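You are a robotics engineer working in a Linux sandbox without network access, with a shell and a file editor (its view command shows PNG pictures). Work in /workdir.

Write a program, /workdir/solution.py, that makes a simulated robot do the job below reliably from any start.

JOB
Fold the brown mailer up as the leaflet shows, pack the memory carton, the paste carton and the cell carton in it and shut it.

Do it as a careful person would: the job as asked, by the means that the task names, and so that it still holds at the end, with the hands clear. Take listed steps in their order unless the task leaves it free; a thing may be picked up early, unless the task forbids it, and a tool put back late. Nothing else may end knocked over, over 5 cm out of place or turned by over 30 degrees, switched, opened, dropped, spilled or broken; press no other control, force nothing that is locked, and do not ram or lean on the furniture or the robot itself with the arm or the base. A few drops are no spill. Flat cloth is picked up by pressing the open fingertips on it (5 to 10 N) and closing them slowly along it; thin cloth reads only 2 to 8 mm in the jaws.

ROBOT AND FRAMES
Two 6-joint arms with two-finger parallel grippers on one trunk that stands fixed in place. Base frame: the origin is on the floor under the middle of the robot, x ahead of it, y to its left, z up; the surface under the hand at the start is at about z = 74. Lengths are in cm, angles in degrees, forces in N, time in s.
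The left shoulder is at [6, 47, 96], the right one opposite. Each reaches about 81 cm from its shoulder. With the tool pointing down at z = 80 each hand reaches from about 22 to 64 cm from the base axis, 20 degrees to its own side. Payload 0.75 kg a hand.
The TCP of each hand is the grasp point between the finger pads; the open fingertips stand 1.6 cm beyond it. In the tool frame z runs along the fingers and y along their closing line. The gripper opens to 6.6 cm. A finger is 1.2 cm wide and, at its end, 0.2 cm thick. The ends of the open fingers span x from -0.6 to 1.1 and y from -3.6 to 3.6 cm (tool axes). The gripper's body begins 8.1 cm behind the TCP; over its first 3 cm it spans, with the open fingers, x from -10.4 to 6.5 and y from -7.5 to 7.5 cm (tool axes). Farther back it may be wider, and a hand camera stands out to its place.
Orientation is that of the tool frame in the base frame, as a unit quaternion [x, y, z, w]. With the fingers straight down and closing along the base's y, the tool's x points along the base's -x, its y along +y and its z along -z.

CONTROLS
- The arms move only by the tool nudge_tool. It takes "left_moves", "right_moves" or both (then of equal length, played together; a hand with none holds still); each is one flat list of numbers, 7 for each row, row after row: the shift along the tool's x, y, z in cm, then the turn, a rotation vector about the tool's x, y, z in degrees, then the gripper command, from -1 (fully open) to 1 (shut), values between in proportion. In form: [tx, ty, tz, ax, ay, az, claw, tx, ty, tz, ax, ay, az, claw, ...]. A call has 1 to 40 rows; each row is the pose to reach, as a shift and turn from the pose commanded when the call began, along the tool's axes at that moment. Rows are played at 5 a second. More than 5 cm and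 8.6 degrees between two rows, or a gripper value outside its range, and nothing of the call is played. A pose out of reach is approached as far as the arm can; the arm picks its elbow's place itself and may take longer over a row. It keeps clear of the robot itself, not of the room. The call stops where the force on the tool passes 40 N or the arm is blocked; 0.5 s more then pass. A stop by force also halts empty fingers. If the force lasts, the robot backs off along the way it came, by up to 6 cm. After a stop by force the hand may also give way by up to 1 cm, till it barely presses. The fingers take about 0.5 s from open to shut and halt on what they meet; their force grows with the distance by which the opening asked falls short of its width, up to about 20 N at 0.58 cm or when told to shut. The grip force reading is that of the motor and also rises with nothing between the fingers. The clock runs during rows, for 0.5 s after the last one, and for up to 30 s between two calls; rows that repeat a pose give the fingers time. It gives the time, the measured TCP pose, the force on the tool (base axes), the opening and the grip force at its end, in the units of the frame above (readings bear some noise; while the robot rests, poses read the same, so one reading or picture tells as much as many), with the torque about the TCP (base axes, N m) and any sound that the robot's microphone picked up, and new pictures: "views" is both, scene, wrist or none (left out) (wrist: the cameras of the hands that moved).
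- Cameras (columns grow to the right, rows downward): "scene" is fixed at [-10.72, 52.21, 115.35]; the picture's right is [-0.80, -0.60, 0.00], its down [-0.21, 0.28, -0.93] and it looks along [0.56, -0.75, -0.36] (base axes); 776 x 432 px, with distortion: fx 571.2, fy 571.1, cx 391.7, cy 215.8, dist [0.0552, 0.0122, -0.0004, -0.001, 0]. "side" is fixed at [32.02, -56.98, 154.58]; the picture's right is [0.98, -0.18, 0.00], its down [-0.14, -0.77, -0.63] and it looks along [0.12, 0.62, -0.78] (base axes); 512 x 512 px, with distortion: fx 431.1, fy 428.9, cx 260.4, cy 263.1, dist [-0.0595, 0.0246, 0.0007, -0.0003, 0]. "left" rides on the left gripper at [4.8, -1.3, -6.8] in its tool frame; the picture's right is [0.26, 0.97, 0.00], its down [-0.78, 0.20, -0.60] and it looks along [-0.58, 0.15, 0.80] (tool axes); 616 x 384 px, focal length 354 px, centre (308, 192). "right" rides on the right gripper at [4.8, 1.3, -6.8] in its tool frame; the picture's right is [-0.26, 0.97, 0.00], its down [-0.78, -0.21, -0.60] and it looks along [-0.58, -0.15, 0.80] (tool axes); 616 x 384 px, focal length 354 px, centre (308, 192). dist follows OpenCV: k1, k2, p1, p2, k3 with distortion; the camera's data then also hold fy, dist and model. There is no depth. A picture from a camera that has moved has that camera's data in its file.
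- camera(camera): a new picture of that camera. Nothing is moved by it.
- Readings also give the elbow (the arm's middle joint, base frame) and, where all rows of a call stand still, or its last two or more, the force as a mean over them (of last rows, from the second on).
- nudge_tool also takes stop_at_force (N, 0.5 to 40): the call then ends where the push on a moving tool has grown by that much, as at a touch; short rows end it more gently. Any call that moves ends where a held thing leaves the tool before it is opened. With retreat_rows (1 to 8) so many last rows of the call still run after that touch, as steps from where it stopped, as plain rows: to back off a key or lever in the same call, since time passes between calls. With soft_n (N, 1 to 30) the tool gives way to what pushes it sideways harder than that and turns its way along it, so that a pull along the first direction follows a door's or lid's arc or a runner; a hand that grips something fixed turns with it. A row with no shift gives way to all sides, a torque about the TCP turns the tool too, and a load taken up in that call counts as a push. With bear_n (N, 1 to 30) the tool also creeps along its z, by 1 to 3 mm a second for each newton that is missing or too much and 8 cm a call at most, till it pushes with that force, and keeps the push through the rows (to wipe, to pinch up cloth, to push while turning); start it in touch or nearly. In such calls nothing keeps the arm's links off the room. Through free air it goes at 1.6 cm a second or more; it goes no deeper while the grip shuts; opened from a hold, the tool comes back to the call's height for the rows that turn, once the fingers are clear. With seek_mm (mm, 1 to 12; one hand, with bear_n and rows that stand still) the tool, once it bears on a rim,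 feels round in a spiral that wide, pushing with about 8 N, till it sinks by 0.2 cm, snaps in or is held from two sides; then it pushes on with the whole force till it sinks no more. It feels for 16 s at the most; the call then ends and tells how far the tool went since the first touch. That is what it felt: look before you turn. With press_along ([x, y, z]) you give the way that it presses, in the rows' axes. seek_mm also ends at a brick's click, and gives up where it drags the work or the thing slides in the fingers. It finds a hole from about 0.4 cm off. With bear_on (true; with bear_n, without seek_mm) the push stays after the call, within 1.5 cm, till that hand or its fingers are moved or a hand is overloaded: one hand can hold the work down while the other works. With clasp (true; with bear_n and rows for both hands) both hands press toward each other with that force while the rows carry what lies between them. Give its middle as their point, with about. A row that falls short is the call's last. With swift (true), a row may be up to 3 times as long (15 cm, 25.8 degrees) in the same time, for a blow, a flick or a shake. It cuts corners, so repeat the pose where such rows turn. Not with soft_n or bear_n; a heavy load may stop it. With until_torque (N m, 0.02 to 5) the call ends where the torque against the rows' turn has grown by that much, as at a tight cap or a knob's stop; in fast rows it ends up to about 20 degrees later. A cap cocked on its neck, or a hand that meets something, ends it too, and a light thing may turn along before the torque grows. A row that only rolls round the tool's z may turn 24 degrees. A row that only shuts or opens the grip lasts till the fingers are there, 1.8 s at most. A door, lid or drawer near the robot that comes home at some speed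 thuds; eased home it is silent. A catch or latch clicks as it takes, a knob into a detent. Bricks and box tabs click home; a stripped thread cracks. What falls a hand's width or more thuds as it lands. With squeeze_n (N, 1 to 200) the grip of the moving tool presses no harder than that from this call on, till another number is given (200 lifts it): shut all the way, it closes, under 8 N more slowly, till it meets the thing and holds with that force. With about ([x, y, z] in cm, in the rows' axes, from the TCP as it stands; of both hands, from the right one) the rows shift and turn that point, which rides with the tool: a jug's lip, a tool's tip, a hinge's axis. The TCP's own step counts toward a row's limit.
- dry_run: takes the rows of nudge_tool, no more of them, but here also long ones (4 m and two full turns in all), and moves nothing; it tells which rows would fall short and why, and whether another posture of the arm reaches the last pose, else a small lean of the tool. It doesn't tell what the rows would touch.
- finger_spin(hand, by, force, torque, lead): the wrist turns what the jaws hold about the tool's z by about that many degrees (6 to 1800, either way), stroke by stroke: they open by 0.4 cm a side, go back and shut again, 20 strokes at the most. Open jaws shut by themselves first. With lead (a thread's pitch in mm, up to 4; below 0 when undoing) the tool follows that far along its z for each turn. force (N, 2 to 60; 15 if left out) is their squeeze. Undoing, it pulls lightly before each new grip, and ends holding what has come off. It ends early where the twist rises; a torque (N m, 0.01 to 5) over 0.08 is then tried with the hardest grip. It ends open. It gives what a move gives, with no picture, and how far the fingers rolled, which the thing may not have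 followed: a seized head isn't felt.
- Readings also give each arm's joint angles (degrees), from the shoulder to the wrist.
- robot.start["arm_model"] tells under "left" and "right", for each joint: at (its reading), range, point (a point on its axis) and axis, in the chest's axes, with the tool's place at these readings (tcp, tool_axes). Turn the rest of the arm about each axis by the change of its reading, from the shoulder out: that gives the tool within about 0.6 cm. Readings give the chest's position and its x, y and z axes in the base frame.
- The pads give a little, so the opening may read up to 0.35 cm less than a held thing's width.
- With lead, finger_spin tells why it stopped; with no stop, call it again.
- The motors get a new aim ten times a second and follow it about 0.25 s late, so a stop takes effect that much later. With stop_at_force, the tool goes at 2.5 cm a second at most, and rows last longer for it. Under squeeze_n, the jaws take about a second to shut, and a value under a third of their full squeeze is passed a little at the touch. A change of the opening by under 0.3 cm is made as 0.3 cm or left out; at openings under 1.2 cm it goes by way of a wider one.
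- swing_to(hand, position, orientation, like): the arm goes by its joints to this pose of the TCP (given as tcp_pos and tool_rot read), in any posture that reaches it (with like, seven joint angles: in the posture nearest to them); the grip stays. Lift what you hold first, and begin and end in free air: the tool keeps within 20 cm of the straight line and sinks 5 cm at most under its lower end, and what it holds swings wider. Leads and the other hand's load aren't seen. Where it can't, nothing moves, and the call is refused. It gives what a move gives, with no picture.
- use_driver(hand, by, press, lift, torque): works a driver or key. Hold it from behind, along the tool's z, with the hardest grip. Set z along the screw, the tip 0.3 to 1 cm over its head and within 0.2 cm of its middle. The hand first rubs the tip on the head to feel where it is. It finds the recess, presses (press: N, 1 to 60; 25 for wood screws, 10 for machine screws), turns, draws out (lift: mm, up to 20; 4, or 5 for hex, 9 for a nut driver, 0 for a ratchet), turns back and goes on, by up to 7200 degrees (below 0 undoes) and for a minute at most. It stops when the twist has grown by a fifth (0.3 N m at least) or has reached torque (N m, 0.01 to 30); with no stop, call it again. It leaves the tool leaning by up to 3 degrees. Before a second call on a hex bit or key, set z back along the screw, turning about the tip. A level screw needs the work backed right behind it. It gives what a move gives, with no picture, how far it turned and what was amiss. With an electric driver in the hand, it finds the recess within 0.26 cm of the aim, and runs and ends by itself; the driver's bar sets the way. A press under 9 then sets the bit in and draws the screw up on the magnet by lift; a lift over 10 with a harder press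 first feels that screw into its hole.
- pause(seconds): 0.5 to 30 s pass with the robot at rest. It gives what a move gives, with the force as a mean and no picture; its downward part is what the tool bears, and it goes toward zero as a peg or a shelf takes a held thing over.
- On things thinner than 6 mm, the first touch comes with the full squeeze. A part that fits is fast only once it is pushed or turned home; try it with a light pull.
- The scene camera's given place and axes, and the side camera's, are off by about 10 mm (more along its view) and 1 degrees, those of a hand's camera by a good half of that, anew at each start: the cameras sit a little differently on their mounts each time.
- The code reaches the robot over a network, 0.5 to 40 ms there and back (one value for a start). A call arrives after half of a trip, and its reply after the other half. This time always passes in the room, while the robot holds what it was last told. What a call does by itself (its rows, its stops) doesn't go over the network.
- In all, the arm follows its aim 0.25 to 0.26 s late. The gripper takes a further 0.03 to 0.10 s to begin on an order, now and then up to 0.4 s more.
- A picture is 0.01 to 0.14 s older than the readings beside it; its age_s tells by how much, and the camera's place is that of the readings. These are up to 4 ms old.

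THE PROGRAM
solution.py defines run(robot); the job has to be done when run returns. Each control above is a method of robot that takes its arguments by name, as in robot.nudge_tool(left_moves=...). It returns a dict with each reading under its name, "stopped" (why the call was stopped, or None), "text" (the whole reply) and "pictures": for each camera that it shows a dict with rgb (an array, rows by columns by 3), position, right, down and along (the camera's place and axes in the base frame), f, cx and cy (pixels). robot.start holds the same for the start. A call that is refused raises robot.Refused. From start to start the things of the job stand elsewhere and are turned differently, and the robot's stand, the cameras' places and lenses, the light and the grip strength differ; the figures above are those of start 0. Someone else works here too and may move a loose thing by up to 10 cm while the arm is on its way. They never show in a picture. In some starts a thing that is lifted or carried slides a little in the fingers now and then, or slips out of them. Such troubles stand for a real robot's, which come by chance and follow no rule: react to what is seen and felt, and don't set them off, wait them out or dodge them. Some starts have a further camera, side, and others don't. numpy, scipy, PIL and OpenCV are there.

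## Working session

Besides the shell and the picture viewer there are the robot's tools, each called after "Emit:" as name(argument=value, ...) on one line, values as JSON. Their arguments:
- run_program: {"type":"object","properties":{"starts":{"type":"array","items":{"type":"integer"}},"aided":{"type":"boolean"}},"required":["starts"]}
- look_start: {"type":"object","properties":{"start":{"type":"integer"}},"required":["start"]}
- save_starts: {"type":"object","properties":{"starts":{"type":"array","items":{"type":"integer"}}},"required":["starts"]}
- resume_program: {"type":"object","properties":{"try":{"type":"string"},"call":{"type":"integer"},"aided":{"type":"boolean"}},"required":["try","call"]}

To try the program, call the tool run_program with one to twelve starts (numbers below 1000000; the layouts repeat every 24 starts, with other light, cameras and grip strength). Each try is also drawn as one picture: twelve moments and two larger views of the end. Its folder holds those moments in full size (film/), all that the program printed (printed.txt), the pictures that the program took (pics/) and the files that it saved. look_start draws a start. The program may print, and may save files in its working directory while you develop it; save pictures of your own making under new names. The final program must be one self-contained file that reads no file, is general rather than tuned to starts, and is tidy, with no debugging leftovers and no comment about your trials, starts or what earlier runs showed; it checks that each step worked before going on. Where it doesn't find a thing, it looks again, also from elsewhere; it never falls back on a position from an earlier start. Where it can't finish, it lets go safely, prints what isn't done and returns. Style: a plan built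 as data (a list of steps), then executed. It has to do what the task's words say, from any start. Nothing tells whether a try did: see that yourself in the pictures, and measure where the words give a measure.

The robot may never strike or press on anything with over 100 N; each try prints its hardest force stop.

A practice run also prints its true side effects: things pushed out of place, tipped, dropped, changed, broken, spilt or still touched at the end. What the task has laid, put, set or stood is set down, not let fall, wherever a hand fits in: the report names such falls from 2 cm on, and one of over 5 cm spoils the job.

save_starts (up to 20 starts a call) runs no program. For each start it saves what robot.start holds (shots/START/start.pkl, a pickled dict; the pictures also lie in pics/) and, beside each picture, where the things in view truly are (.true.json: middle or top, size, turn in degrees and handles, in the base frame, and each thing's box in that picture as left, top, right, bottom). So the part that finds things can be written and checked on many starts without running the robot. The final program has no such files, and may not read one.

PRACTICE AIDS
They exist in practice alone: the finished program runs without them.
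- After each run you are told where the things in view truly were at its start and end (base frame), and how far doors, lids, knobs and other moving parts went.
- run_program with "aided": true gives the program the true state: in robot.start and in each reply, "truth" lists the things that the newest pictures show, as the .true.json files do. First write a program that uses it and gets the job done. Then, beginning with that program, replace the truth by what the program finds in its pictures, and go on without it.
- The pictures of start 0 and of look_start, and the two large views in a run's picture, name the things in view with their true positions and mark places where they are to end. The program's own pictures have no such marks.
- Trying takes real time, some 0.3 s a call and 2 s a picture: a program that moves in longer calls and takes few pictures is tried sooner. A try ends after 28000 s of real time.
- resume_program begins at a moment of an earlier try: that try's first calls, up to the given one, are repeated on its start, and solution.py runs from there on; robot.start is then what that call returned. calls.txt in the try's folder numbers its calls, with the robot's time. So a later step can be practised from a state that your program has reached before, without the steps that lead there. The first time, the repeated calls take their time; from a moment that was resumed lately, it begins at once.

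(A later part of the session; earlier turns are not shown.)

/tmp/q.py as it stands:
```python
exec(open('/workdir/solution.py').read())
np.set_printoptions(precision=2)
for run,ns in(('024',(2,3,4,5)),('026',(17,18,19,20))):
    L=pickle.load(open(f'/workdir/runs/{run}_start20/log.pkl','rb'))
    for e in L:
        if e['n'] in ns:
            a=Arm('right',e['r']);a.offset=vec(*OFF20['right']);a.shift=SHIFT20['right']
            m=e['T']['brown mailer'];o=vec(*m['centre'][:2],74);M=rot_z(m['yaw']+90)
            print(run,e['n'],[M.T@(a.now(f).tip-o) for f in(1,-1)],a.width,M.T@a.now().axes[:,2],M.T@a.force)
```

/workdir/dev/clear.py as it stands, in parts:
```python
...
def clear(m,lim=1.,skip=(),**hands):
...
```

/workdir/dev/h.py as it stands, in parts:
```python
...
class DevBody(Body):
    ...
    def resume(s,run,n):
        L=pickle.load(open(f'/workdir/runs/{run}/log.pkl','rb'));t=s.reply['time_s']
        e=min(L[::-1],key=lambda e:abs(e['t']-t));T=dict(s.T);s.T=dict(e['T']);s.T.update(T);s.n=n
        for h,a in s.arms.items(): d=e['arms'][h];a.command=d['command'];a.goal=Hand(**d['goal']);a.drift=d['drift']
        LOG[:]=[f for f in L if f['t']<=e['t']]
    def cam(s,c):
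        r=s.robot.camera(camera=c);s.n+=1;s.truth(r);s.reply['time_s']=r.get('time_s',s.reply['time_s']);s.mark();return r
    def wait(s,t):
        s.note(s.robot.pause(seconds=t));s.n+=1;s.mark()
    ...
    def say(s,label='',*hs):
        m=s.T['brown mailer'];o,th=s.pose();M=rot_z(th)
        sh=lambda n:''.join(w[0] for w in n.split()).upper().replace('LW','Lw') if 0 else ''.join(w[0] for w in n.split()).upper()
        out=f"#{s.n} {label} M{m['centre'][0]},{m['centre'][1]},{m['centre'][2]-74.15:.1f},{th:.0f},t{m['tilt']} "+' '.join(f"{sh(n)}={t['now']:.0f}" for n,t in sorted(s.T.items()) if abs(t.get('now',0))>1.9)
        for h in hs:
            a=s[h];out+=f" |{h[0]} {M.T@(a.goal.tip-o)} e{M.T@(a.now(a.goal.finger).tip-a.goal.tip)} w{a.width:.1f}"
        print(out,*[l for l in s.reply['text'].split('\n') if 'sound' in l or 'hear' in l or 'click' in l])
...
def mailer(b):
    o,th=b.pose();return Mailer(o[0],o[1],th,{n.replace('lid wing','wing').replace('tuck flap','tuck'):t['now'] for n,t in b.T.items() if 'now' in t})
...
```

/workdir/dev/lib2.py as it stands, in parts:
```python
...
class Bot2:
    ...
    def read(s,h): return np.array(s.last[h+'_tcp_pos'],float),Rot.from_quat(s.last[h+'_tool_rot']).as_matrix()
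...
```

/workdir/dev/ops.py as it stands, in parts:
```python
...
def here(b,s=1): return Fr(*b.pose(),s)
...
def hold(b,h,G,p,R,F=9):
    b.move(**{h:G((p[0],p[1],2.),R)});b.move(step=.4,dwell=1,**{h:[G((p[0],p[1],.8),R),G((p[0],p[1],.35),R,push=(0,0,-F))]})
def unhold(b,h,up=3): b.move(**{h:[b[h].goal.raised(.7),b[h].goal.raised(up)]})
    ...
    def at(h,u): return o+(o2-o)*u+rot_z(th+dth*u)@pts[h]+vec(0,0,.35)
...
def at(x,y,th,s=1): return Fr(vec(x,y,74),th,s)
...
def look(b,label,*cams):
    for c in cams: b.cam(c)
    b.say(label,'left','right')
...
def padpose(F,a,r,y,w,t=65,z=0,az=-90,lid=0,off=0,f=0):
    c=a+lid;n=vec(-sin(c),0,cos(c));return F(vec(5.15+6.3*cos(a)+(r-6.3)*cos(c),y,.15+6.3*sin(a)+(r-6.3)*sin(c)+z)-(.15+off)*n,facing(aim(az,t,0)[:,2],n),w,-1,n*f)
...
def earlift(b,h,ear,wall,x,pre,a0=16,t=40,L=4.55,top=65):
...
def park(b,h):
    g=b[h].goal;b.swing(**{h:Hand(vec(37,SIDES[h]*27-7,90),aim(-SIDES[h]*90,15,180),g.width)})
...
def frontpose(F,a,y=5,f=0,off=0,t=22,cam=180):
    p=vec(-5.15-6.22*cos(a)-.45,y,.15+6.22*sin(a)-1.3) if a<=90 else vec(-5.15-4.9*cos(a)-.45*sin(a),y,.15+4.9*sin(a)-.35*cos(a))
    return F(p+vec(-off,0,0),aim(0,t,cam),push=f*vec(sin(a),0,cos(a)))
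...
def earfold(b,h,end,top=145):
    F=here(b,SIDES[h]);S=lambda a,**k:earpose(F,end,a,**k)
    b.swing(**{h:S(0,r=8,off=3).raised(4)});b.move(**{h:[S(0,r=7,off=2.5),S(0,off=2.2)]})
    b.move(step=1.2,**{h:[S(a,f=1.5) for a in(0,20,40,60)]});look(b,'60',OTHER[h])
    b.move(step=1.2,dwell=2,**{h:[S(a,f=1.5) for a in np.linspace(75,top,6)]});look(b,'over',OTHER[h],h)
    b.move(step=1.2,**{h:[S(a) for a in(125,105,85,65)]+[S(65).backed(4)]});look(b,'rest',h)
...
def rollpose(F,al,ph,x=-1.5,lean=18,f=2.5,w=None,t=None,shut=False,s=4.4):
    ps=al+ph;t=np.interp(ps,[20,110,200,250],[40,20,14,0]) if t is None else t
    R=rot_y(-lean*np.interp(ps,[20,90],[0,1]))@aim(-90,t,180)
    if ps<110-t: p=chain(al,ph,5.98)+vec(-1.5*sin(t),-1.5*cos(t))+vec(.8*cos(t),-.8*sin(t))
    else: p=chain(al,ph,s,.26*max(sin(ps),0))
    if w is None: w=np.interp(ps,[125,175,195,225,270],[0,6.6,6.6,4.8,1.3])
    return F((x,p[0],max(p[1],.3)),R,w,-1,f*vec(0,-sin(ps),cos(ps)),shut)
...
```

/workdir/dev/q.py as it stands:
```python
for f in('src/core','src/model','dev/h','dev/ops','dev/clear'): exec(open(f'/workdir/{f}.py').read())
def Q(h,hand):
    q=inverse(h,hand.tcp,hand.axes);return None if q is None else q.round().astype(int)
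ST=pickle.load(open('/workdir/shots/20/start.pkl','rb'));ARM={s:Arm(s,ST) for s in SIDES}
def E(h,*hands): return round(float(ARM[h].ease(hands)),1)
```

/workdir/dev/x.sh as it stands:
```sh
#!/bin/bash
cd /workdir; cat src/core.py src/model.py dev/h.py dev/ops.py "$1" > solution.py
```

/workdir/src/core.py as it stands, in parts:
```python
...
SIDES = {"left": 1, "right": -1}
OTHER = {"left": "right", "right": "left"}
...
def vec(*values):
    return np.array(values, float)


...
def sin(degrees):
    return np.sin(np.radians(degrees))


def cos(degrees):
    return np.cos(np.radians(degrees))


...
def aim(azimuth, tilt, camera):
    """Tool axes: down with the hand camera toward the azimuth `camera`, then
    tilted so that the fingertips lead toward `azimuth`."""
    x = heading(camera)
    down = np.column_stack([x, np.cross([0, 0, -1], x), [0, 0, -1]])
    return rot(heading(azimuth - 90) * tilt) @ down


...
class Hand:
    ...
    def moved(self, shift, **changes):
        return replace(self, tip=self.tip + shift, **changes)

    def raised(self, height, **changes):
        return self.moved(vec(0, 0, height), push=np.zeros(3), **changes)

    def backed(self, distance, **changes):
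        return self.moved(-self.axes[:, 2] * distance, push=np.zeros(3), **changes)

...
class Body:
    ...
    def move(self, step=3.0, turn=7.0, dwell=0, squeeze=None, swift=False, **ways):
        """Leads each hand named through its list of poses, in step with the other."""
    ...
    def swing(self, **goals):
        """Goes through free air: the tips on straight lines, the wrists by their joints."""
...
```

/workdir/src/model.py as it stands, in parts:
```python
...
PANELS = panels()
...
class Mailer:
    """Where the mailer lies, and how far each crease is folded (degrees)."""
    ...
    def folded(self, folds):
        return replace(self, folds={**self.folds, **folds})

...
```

```bash
cd /workdir
cat >> dev/ops.py <<'EOF'
def backpose(F,a,f=0,y=None,off=0,w=4.5):
    r=np.interp(a,[30,100,125],[18,18.6,12.5]) if f>=0 else 12.5;y=np.interp(a,[60,100],[4,5.7]) if y is None else y
    return padpose(F,a,r,y,w,65,az=np.interp(a,[30,90,150],[-70,-90,-100]),f=abs(f),off=off)
def backsweep(b,top=147):
    m=mailer(b);F=here(b,-1);a0=m.folds['back wall'];P=lambda *a,**k:backpose(F,*a,**k)
    b.swing(right=P(a0,0,12,2).raised(4));b.move(right=[P(a0,0,11,2),P(a0,0,4,2),P(a0+8)])
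    b.move(step=2,right=[P(a,min(1.3+max(a-100,0)/30,(a-a0)/30)) for a in np.linspace(a0+15,top,14)]);b.wait(10);look(b,'over','left','right')
    b.move(right=[P(a,-max(.01,(a-85)/30),5.7) for a in np.linspace(top-9,84,8)]+[P(84,-.01,5.7,2),P(84,-.01,16,2)]);look(b,'rest','right')
def frontsweep(b,top=143,y=0):
    m=mailer(b);F=here(b);a0=m.folds['front wall'];S=lambda *a,**k:frontpose(F,*a,y=y,**k)
    b.swing(right=S(a0,off=1).raised(7));b.move(right=S(a0,off=1))
    b.move(right=[S(a,f=min(4,(a-a0)/9)) for a in np.linspace(a0,top,12)]);b.wait(10);look(b,'over','left')
    b.move(right=[S(a,f=(a-85)/17) for a in (130,115,100,85)]+[S(78,off=1),S(78,off=1).raised(5)]);look(b,'rest','right')
def floorhold(b,h,x=-.7,y=4,t=38,f=14):
    F=here(b,SIDES[h]);R=aim(-90,t,0);b.swing(**{h:F((x,y,.3),R).backed(12).raised(4)});b.move(**{h:F((x,y,2),R).backed(4)});hold(b,h,F,(x,y),R,f)
EOF
cat > /tmp/j.py <<'EOF'
def job(b):
    b.resume('044_start20',32);unhold(b,'left',5)
    F=here(b);R=aim(-90,43,180);b.swing(left=F((0,13.5,5),R));hold(b,'left',F,(0,13.5),R,18)
    backsweep(b);park(b,'right');b.move(left=[b['left'].goal.raised(1),b['left'].goal.raised(9).backed(4)]);floorhold(b,'left',-.7,4,42)
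    earlift(b,'right','right front ear','front wall',-8.2,-25,18);b.cam('scene')
EOF
dev/x.sh /tmp/j.py; python3 dev/fake2.py 20 044 33 | grep -v '^#'; sed -n '30,33p' runs/044_start20/calls.txt;cat > /tmp/a.py <<'EOF'
exec(open('/workdir/dev/q.py').read())
P=(42.4,-10.8,-3);m=Mailer(*P,{'back wall':26,'right back ear':26,'right front ear':19});F=at(*P);FR=at(*P,-1);Lh=F((0,13.5,.35),aim(-90,43,180))
for a in(30,100,112,125,145):
    h=backpose(FR,a);print(a,E('right',h),clear(m.folded({'back wall':a}),skip=PANELS,left=Lh,right=h))
m=m.folded({'back wall':82,'lid':5})
for X in(-.7,1.5):
 Lh=F((X,4,.35),aim(-90,42,0))
 for a in(30,90,143):
    h=frontpose(F,a,-3);print(X,a,E('right',h),clear(m.folded({'front wall':a,'right front ear':0}),skip=PANELS,left=Lh,right=h))
EOF
python3 /tmp/a.py
```

```text
FAILED the left arm can't reach [42.3  1.1 87.2]
30 57.4 s nudge_tool
31 60.1 s nudge_tool
32 62.1 s nudge_tool
33 62.1 s camera
30 1.0 rfin+/tuck:-0.1 rfin+/L:0.0
100 1.0 
112 1.0 
125 1.0 
145 1.0 
-0.7 30 1.0 lcube/LBE:0.2 lcube/left wing:0.5 lcube/BW:1.0
-0.7 90 1.0 lcube/LBE:0.2 lcube/left wing:0.5 lbody/LFE:0.7 lcube/BW:1.0
-0.7 143 1.0 lfin-/FW:-2.5 lfin+/FW:-1.8 lfin-/LFE:-1.3 lcube/LBE:0.2 lcube/left wing:0.5 lrail/rrail:0.9
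1.5 30 1.0 lcube/left wing:-1.7 lcube/LBE:-1.4 lcube/BW:0.8
1.5 90 1.0 lcube/left wing:-1.7 lcube/LBE:-1.4 lcube/BW:0.8
1.5 143 1.0 lfin+/FW:-2.1 lfin-/FW:-2.1 lcube/left wing:-1.7 lfin-/LFE:-1.5 lcube/LBE:-1.4 lcube/BW:0.8
```

```bash
cd /workdir; cat >> dev/ops.py <<'EOF'
def floorhold(b,h,x=-.3,y=4,t=38,f=14):
    F=here(b,SIDES[h]);R=aim(-78,t,12);b.swing(**{h:F((x,y,14),R)});b.move(**{h:F((x,y,2),R)});hold(b,h,F,(x,y),R,f)
EOF
cat > /tmp/j.py <<'EOF'
def job(b):
    b.resume('044_start20',42);unhold(b,'left',5)
    F=here(b);R=aim(-90,43,180);b.swing(left=F((1,13.5,5),R));hold(b,'left',F,(1,13.5),R,18)
    backsweep(b);park(b,'right');frontsweep(b,y=5);park(b,'right');unhold(b,'left',14);floorhold(b,'left')
    earfold(b,'right',1,135);earfold(b,'right',-1,130);b.cam('scene')
EOF
dev/x.sh /tmp/j.py; python3 dev/fake2.py 20 044 42 | grep -v '^#';cat > /tmp/a.py <<'EOF'
exec(open('/workdir/dev/q.py').read())
P=(42.4,-10.8,-3);m=Mailer(*P,{'back wall':26,'front wall':30,'right back ear':10,'right front ear':25});F=at(*P);FR=at(*P,-1);Lh=F((1,13.5,.35),aim(-90,43,180))
for a in(135,147):
    h=backpose(FR,a);print(a,E('right',h),clear(m.folded({'back wall':a-4,'lid':8}),2,skip=PANELS,left=Lh,right=h))
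m=m.folded({'back wall':84,'lid':5,'front wall':85})
Lh=F((-.3,4,.35),aim(-78,38,12));print(E('left',Lh),Q('left',Lh),clear(m,left=Lh,skip=PANELS))
EOF
python3 /tmp/a.py
```

```text
135 1.0 lfin+/table:1.3
147 1.0 rfin-/RFE:-0.0 lfin+/table:1.3
0.8 [  50   56   68   41   29 -153] lbody/LFE:0.3 lrail/LFE:0.7 lcube/left wing:0.9
```

```bash
cd /workdir; sed -i 's/def backpose(F,a,f=0,y=None,off=0,w=4.5):/def backpose(F,a,f=0,y=None,off=0,w=4.):/; s/def floorhold(b,h,x=-.3,y=4,t=38,f=14):/def floorhold(b,h,x=0,y=4.5,t=36,f=14):/' dev/ops.py; dev/x.sh /tmp/j.py; python3 dev/fake2.py 20 044 42 | grep -v '^#'
```

```text
(no output)
```

Emit:
resume_program(try="044_start20", call=42, aided=true)

```text
start 20: the program ran to its end; ended at 178 s after 45 calls; force stops 0; side effects: wj mailer is still touched; picture: runs/049_start20/film.png
truly, at the start (base frame, cm): brown mailer middle [34.5, -7.5, 74.1], turned -103.0 degrees; memory carton middle [42.7, 19.2, 74.8], turned -171.0 degrees; brown mailer inside top [34.9, -7.6, 74.3], turned -103.0 degrees; paste carton middle [67.5, 13.2, 74.9], turned 131.0 degrees; cell carton middle [48.7, 9.3, 74.8], turned 88.0 degrees; brown mailer back wall middle [42.6, -9.3, 74.1], turned to -0.0 degrees (shut 90.0, open 0.0); brown mailer front wall middle [26.5, -5.7, 74.1], turned to 0.0 degrees (shut 90.0, open 0.0); brown mailer right outer wall middle [31.9, -19.3, 74.1], turned to -0.0 degrees (shut 90.0, open 0.0); brown mailer right back ear middle [40.1, -19.8, 74.1], turned to 0.0 degrees (shut 90.0, open 0.0); brown mailer right front ear middle [24.2, -16.3, 74.1], turned to -0.0 degrees (shut 90.0, open 0.0); brown mailer right wall top middle [31.2, -22.7, 74.1], turned to -0.0 degrees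 (shut 90.0, open 0.0); brown mailer left outer wall middle [37.1, 4.2, 74.1], turned to -0.0 degrees (shut 90.0, open 0.0); brown mailer left back ear middle [44.8, 1.2, 74.1], turned to 0.0 degrees (shut 90.0, open 0.0); brown mailer left front ear middle [28.9, 4.7, 74.1], turned to -0.0 degrees (shut 90.0, open 0.0); brown mailer lid middle [50.6, -11.1, 74.1], turned to -0.0 degrees (shut 90.0, open 0.0); brown mailer right inner wall middle [30.4, -26.0, 74.1], turned to -0.0 degrees (shut 90.0, open 0.0)
truly, at the end (base frame, cm): brown mailer middle [42.7, -10.4, 74.1], turned -90.0 degrees; memory carton middle [42.7, 19.2, 74.8], turned -171.0 degrees; brown mailer inside top [43.1, -10.4, 74.3], turned -90.0 degrees; paste carton middle [67.5, 13.2, 74.9], turned 131.0 degrees; cell carton middle [49.8, 9.3, 74.8], turned 90.0 degrees; brown mailer right front ear middle [38.5, -19.7, 77.7], turned to 70.5 degrees (shut 90.0, open 0.0); brown mailer left outer wall middle [42.8, 1.6, 74.2], turned to 0.1 degrees (shut 90.0, open 0.0); brown mailer right wall top middle [42.6, -25.9, 74.2], turned to 0.9 degrees (shut 90.0, open 0.0); brown mailer right outer wall middle [42.6, -22.4, 74.2], turned to 0.0 degrees (shut 90.0, open 0.0); brown mailer left front ear middle [36.6, 0.4, 77.0], turned to -0.9 degrees (shut 90.0, open 0.0); brown mailer front wall middle [36.5, -10.4, 77.1], turned to 70.6 degrees (shut 90.0, open 0.0); brown mailer left back ear middle [48.5, 0.3, 77.1], turned to -1.4 degrees (shut 90.0, open 0.0); brown mailer right inner wall middle [42.6, -29.3, 74.3], turned to 1.0 degrees (shut 90.0, open 0.0); brown mailer back wall middle [48.4, -10.5, 77.3], turned to 79.4 degrees (shut 90.0, open 0.0); brown mailer right back ear middle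 [46.7, -20.5, 77.4], turned to 46.4 degrees (shut 90.0, open 0.0); brown mailer left wall top middle [42.8, 5.0, 74.2], turned to 1.2 degrees (shut 90.0, open 0.0)
truly, parts that move: brown mailer back wall turns from 90 (shut) to 0 (open) degrees: -0 at the start, -0 to 93 on the way, 79.4 at the end; brown mailer front wall turns from 90 (shut) to 0 (open) degrees: 0 at the start, 0 to 140.1 on the way, 70.6 at the end; brown mailer right outer wall turns from 90 (shut) to 0 (open) degrees: -0 at the start, -4.5 to 0.2 on the way, 0 at the end; brown mailer right back ear turns from 90 (shut) to 0 (open) degrees: 0 at the start, 0 to 88.4 on the way, 46.4 at the end; brown mailer right front ear turns from 90 (shut) to 0 (open) degrees: -0 at the start, -8.5 to 137.6 on the way, 70.5 at the end; brown mailer right wall top turns from 90 (shut) to 0 (open) degrees: -0 at the start, -0 to 1.3 on the way, 0.9 at the end; brown mailer left outer wall turns from 90 (shut) to 0 (open) degrees: -0 at the start, -0.1 to 1.4 on the way, 0.1 at the end; brown mailer left back ear turns from 90 (shut) to 0 (open) degrees: 0 at the start, -1.4 to 0.1 on the way, -1.4 at the end
#52 over M42.4,-10.8,0.0,-3,t0 BW=35 FW=29 L=33 RBE=26 RFE=18 |l [ 0.9 13.4  0.3] e[-0.2  0.1  0. ] w0.0 |r [-5.1 -5.9  7.1] e[-1.3  0.  -0.4] w4.0
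#54 rest M42.4,-10.8,-0.1,-3,t0 BW=35 FW=29 L=33 RBE=10 RFE=18 |l [ 0.9 13.4  0.3] e[-0.2  0.1  0. ] w0.0 |r [  8.9 -15.9  12.4] e[-0.2  0.3 -0.2] w4.0
#60 over M42.4,-10.8,-0.1,-2,t0 BW=78 FW=140 LFE=-7 LWT=2 L=20 RBE=10 RFE=-8 |l [ 1.1 13.4  0.3] e[-0.1  0.2  0. ] w0.0 |r [-1.4  5.   3.4] e[0.1 0.4 0.3] w0.0
#62 rest M42.5,-10.8,-0.1,-2,t0 BW=78 FW=83 LWT=2 L=20 RBE=10 |l [ 1.  13.4  0.3] e[-0.2  0.2  0. ] w0.0 |r [-7.9  5.1  9.9] e[-0.1 -0.  -0.2] w0.0
#72 60 M42.4,-10.7,-0.1,-2,t0 BW=93 FW=83 L=20 RBE=61 |l [0.  4.4 0.3] e[ 0.   0.2 -0. ] w0.0 |r [  3.5 -10.3   2.8] e[-0.3  0.3 -0. ] w0.0
#75 over M42.8,-10.5,-0.1,0,t0 BW=89 FW=83 L=20 RBE=88 RLW=8 |l [-0.2  4.2  0.3] e[ 0.2  0.4 -0. ] w0.0 |r [ 2.7 -6.9  2.8] e[ 1.5 -1.8  0.1] w0.0
#77 rest M42.7,-10.5,-0.1,0,t0 BW=79 FW=83 L=20 RBE=46 |l [-0.1  4.2  0.3] e[ 0.2  0.4 -0. ] w0.0 |r [  2.6 -13.3   5.5] e[-0.3  0.4 -0.2] w0.0
#81 60 M42.7,-10.4,-0.1,0,t0 BW=79 FW=91 L=20 RBE=46 RFE=61 |l [-0.1  4.1  0.3] e[ 0.2  0.4 -0. ] w0.0 |r [ -3.5 -10.4   2.8] e[-0.   0.4  0.3] w0.0
#84 over M42.7,-10.4,-0.1,0,t0 BW=79 FW=71 L=20 RBE=46 RFE=138 |l [-0.1  4.1  0.3] e[ 0.2  0.4 -0. ] w0.0 |r [-3.1 -6.9  2.8] e[-0.2  0.5  0.2] w0.0
#86 rest M42.7,-10.4,-0.1,0,t0 BW=79 FW=71 L=20 RBE=46 RFE=70 |l [-0.1  4.1  0.3] e[ 0.2  0.4 -0. ] w0.0 |r [ -3.3 -13.1   5.5] e[-0.3  0.3  0.1] w0.0
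```

```bash
cd /workdir
cat >> dev/ops.py <<'EOF'
def wallpose(F,y=3,z=4.2,t=40,w=.3,shut=True,f=0,x=0): return F((-5.15+x,y,z),aim(-90,t,90),w,push=(0,0,-f),shut=shut)
def wallpinch(b,h,f=8):
    m=mailer(b);F=here(b,SIDES[h]);x=-5*cos(m.folds['front wall']);g=wallpose(F,w=4,shut=False,x=x)
    b.swing(**{h:g.raised(9)});b.move(**{h:[g.raised(3),g]});b.move(**{h:[wallpose(F,w=2.5,shut=False,x=x/2),wallpose(F,w=1.5,shut=False)]});b.move(dwell=3,**{h:wallpose(F)});b.move(dwell=1,**{h:wallpose(F,f=f)});b.say('wallpinch',h)
def unpinch(b,h):
    g=replace(b[h].goal,push=np.zeros(3));o=replace(g,shut=False,width=3.5);b.move(**{h:[g,o,o,o.backed(3).raised(2),o.backed(5).raised(7)]})
def earpose(F,end,a,r=3.,t=50,f=0,cam=180,cx=5.5,off=.55):
    az=-90+(np.interp(a,[40,120],[0,18]) if end>0 else 0);z=np.interp(a,[60,120],[2.6,1.9])
    return F((end*(cx-r*sin(a)+off*cos(a)),8.5+r*cos(a)+.3*sin(a),z),aim(az,t,az+270),push=f*vec(-end*cos(a),-sin(a),0))
def earfold(b,h,end,top=135):
    F=here(b,SIDES[h]);S=lambda a,**k:earpose(F,end,a,**k)
    b.swing(**{h:S(0,r=8,off=2.5).raised(4)});b.move(**{h:[S(0,r=7,off=2.2),S(0,off=1.8)]})
    b.move(step=1.2,dwell=20,**{h:[S(a,f=1.5) for a in (0,20,40,60,*np.linspace(75,top,5))]});look(b,'over',h)
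    b.move(step=1.2,**{h:[S(a) for a in(120,105,85,65)]+[S(65).backed(6)]});b.cam(h);b.say('rest')
def upright(b,h,top=92):
    m=mailer(b);F=here(b,SIDES[h]);a0=m.folds['back wall']+m.folds['lid']/2;P=lambda a,y,f=0,off=0:padpose(F,a,12.5,y,5.5,65,az=-85,f=f,off=off)
    b.swing(**{h:P(a0,17,0,2.5).raised(2)});b.move(**{h:[P(a0,15,0,2.5),P(a0,6,0,2.5)]});b.move(step=1.5,dwell=10,**{h:[P(a0,6),P(top+m.folds['lid']/2,6,1)]});look(b,'pushed',h)
    b.move(**{h:[P(80,6),P(80,6,0,2),P(80,16,0,2)]});b.cam('scene');b.say('upright')
EOF
cat > /tmp/j.py <<'EOF'
def job(b):
    b.resume('049_start20',46)
    backsweep(b,139);park(b,'right');frontsweep(b,y=5);b.move(right=b['right'].goal.raised(4).moved(vec(0,-8,0)));wallpinch(b,'right');unhold(b,'left',9)
    earfold(b,'left',1);earfold(b,'left',-1);b.move(left=b['left'].goal.raised(8));park(b,'left');unpinch(b,'right');park(b,'right');wallpinch(b,'left')
    earfold(b,'right',-1);earfold(b,'right',1);upright(b,'right')
EOF
dev/x.sh /tmp/j.py; sed -n '43,48p' runs/049_start20/calls.txt| tr '\n' ';'; python3 dev/fake2.py 20 049 46 | grep -v '^#';cat > /tmp/a.py <<'EOF'
exec(open('/workdir/dev/q.py').read())
P=(42.4,-10.8,-3);m=Mailer(*P,{'back wall':80,'front wall':90,'lid':6});F=at(*P);FR=at(*P,-1)
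for h,G,O in(('left',F,FR),('right',FR,F)):
  H=wallpose(O);print(OTHER[h],E(OTHER[h],H),Q(OTHER[h],H))
  for end,nm in((1,'back'),(-1,'front')):
   for a in(0,60,100,135):
    g=earpose(G,end,a);print(h,nm,a,E(h,g),clear(m.folded({f'{h} {nm} ear':a,'back wall':92 if 0<a<120 else 80}),skip=PANELS,**{h:g,OTHER[h]:H}))
m=m.folded({f'{h} {n} ear':85 for h in SIDES for n in('back','front')})
for al,ph in((92,28),(92,60),(92,90),(91,120),(90,150)):
    h=rollpose(FR,al,ph);mm=m.folded({'right outer wall':al,'right wall top':ph/2,'right inner wall':ph/2});print(al,ph,clear(mm,skip=PANELS,left=wallpose(F),right=h))
EOF
python3 /tmp/a.py
```

```text
43 82.5 s nudge_tool;44 87.5 s nudge_tool;45 88.2 s nudge_tool;46 90.3 s nudge_tool;47 95.7 s nudge_tool;48 97.6 s nudge_tool;right 1.0 [  33   28  118   77   32 -121]
left back 0 1.0 rfin+/FW:-0.0 rfin-/FW:0.0 lfin-/LBE:0.2 lfin+/LBE:0.2
left back 60 1.0 rfin+/FW:-0.0 rfin-/FW:0.0 lrail/left wing:0.5
left back 100 1.0 lrail/left wing:-0.6 rfin+/FW:-0.0 rfin-/FW:0.0 lbody/left wing:1.0
left back 135 1.0 rfin+/FW:-0.0 rfin-/FW:0.0 lcube/LFE:0.7
left front 0 1.0 rfin+/FW:-0.0 rfin-/FW:0.0 lfin-/LFE:0.1 lfin+/LFE:0.2
left front 60 1.0 rfin+/FW:-0.0 rfin-/FW:0.0
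left front 100 1.0 rfin+/FW:-0.0 rfin-/FW:0.0
left front 135 1.0 rfin+/FW:-0.0 rfin-/FW:0.0 lfin-/LFE:0.1
left 1.0 [ 52  49  73  47  35 -75]
right back 0 1.0 lfin-/FW:-0.0 lfin+/FW:-0.0 rfin+/RBE:0.2 rfin-/RBE:0.2
right back 60 1.0 lfin-/FW:-0.0 lfin+/FW:-0.0 rrail/right wing:0.5
right back 100 1.0 rrail/right wing:-0.6 lfin-/FW:-0.0 lfin+/FW:-0.0 rbody/right wing:1.0
right back 135 1.0 lfin-/FW:-0.0 lfin+/FW:-0.0 rcube/RFE:0.7
right front 0 1.0 lfin-/FW:-0.0 lfin+/FW:-0.0 rfin+/RFE:0.1 rfin-/RFE:0.2
right front 60 1.0 lfin-/FW:-0.0 lfin+/FW:-0.0
right front 100 1.0 lfin-/FW:-0.0 lfin+/FW:-0.0
right front 135 1.0 lfin-/FW:-0.0 lfin+/FW:-0.0 rfin+/RFE:0.1
92 28 lfin-/FW:-0.0 lfin+/FW:-0.0
92 60 lfin-/FW:-0.0 lfin+/FW:-0.0
92 90 lfin-/FW:-0.0 lfin+/FW:-0.0
91 120 lfin-/FW:-0.0 lfin+/FW:-0.0
90 150 lfin-/FW:-0.0 lfin+/FW:-0.0
```

```bash
cd /workdir; ls; cat /tmp/j.py
```

```text
dev
pics
runs
shots
solution.py
src
start0
def job(b):
    b.resume('049_start20',46)
    backsweep(b,139);park(b,'right');frontsweep(b,y=5);b.move(right=b['right'].goal.raised(4).moved(vec(0,-8,0)));wallpinch(b,'right');unhold(b,'left',9)
    earfold(b,'left',1);earfold(b,'left',-1);b.move(left=b['left'].goal.raised(8));park(b,'left');unpinch(b,'right');park(b,'right');wallpinch(b,'left')
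    earfold(b,'right',-1);earfold(b,'right',1);upright(b,'right')
```

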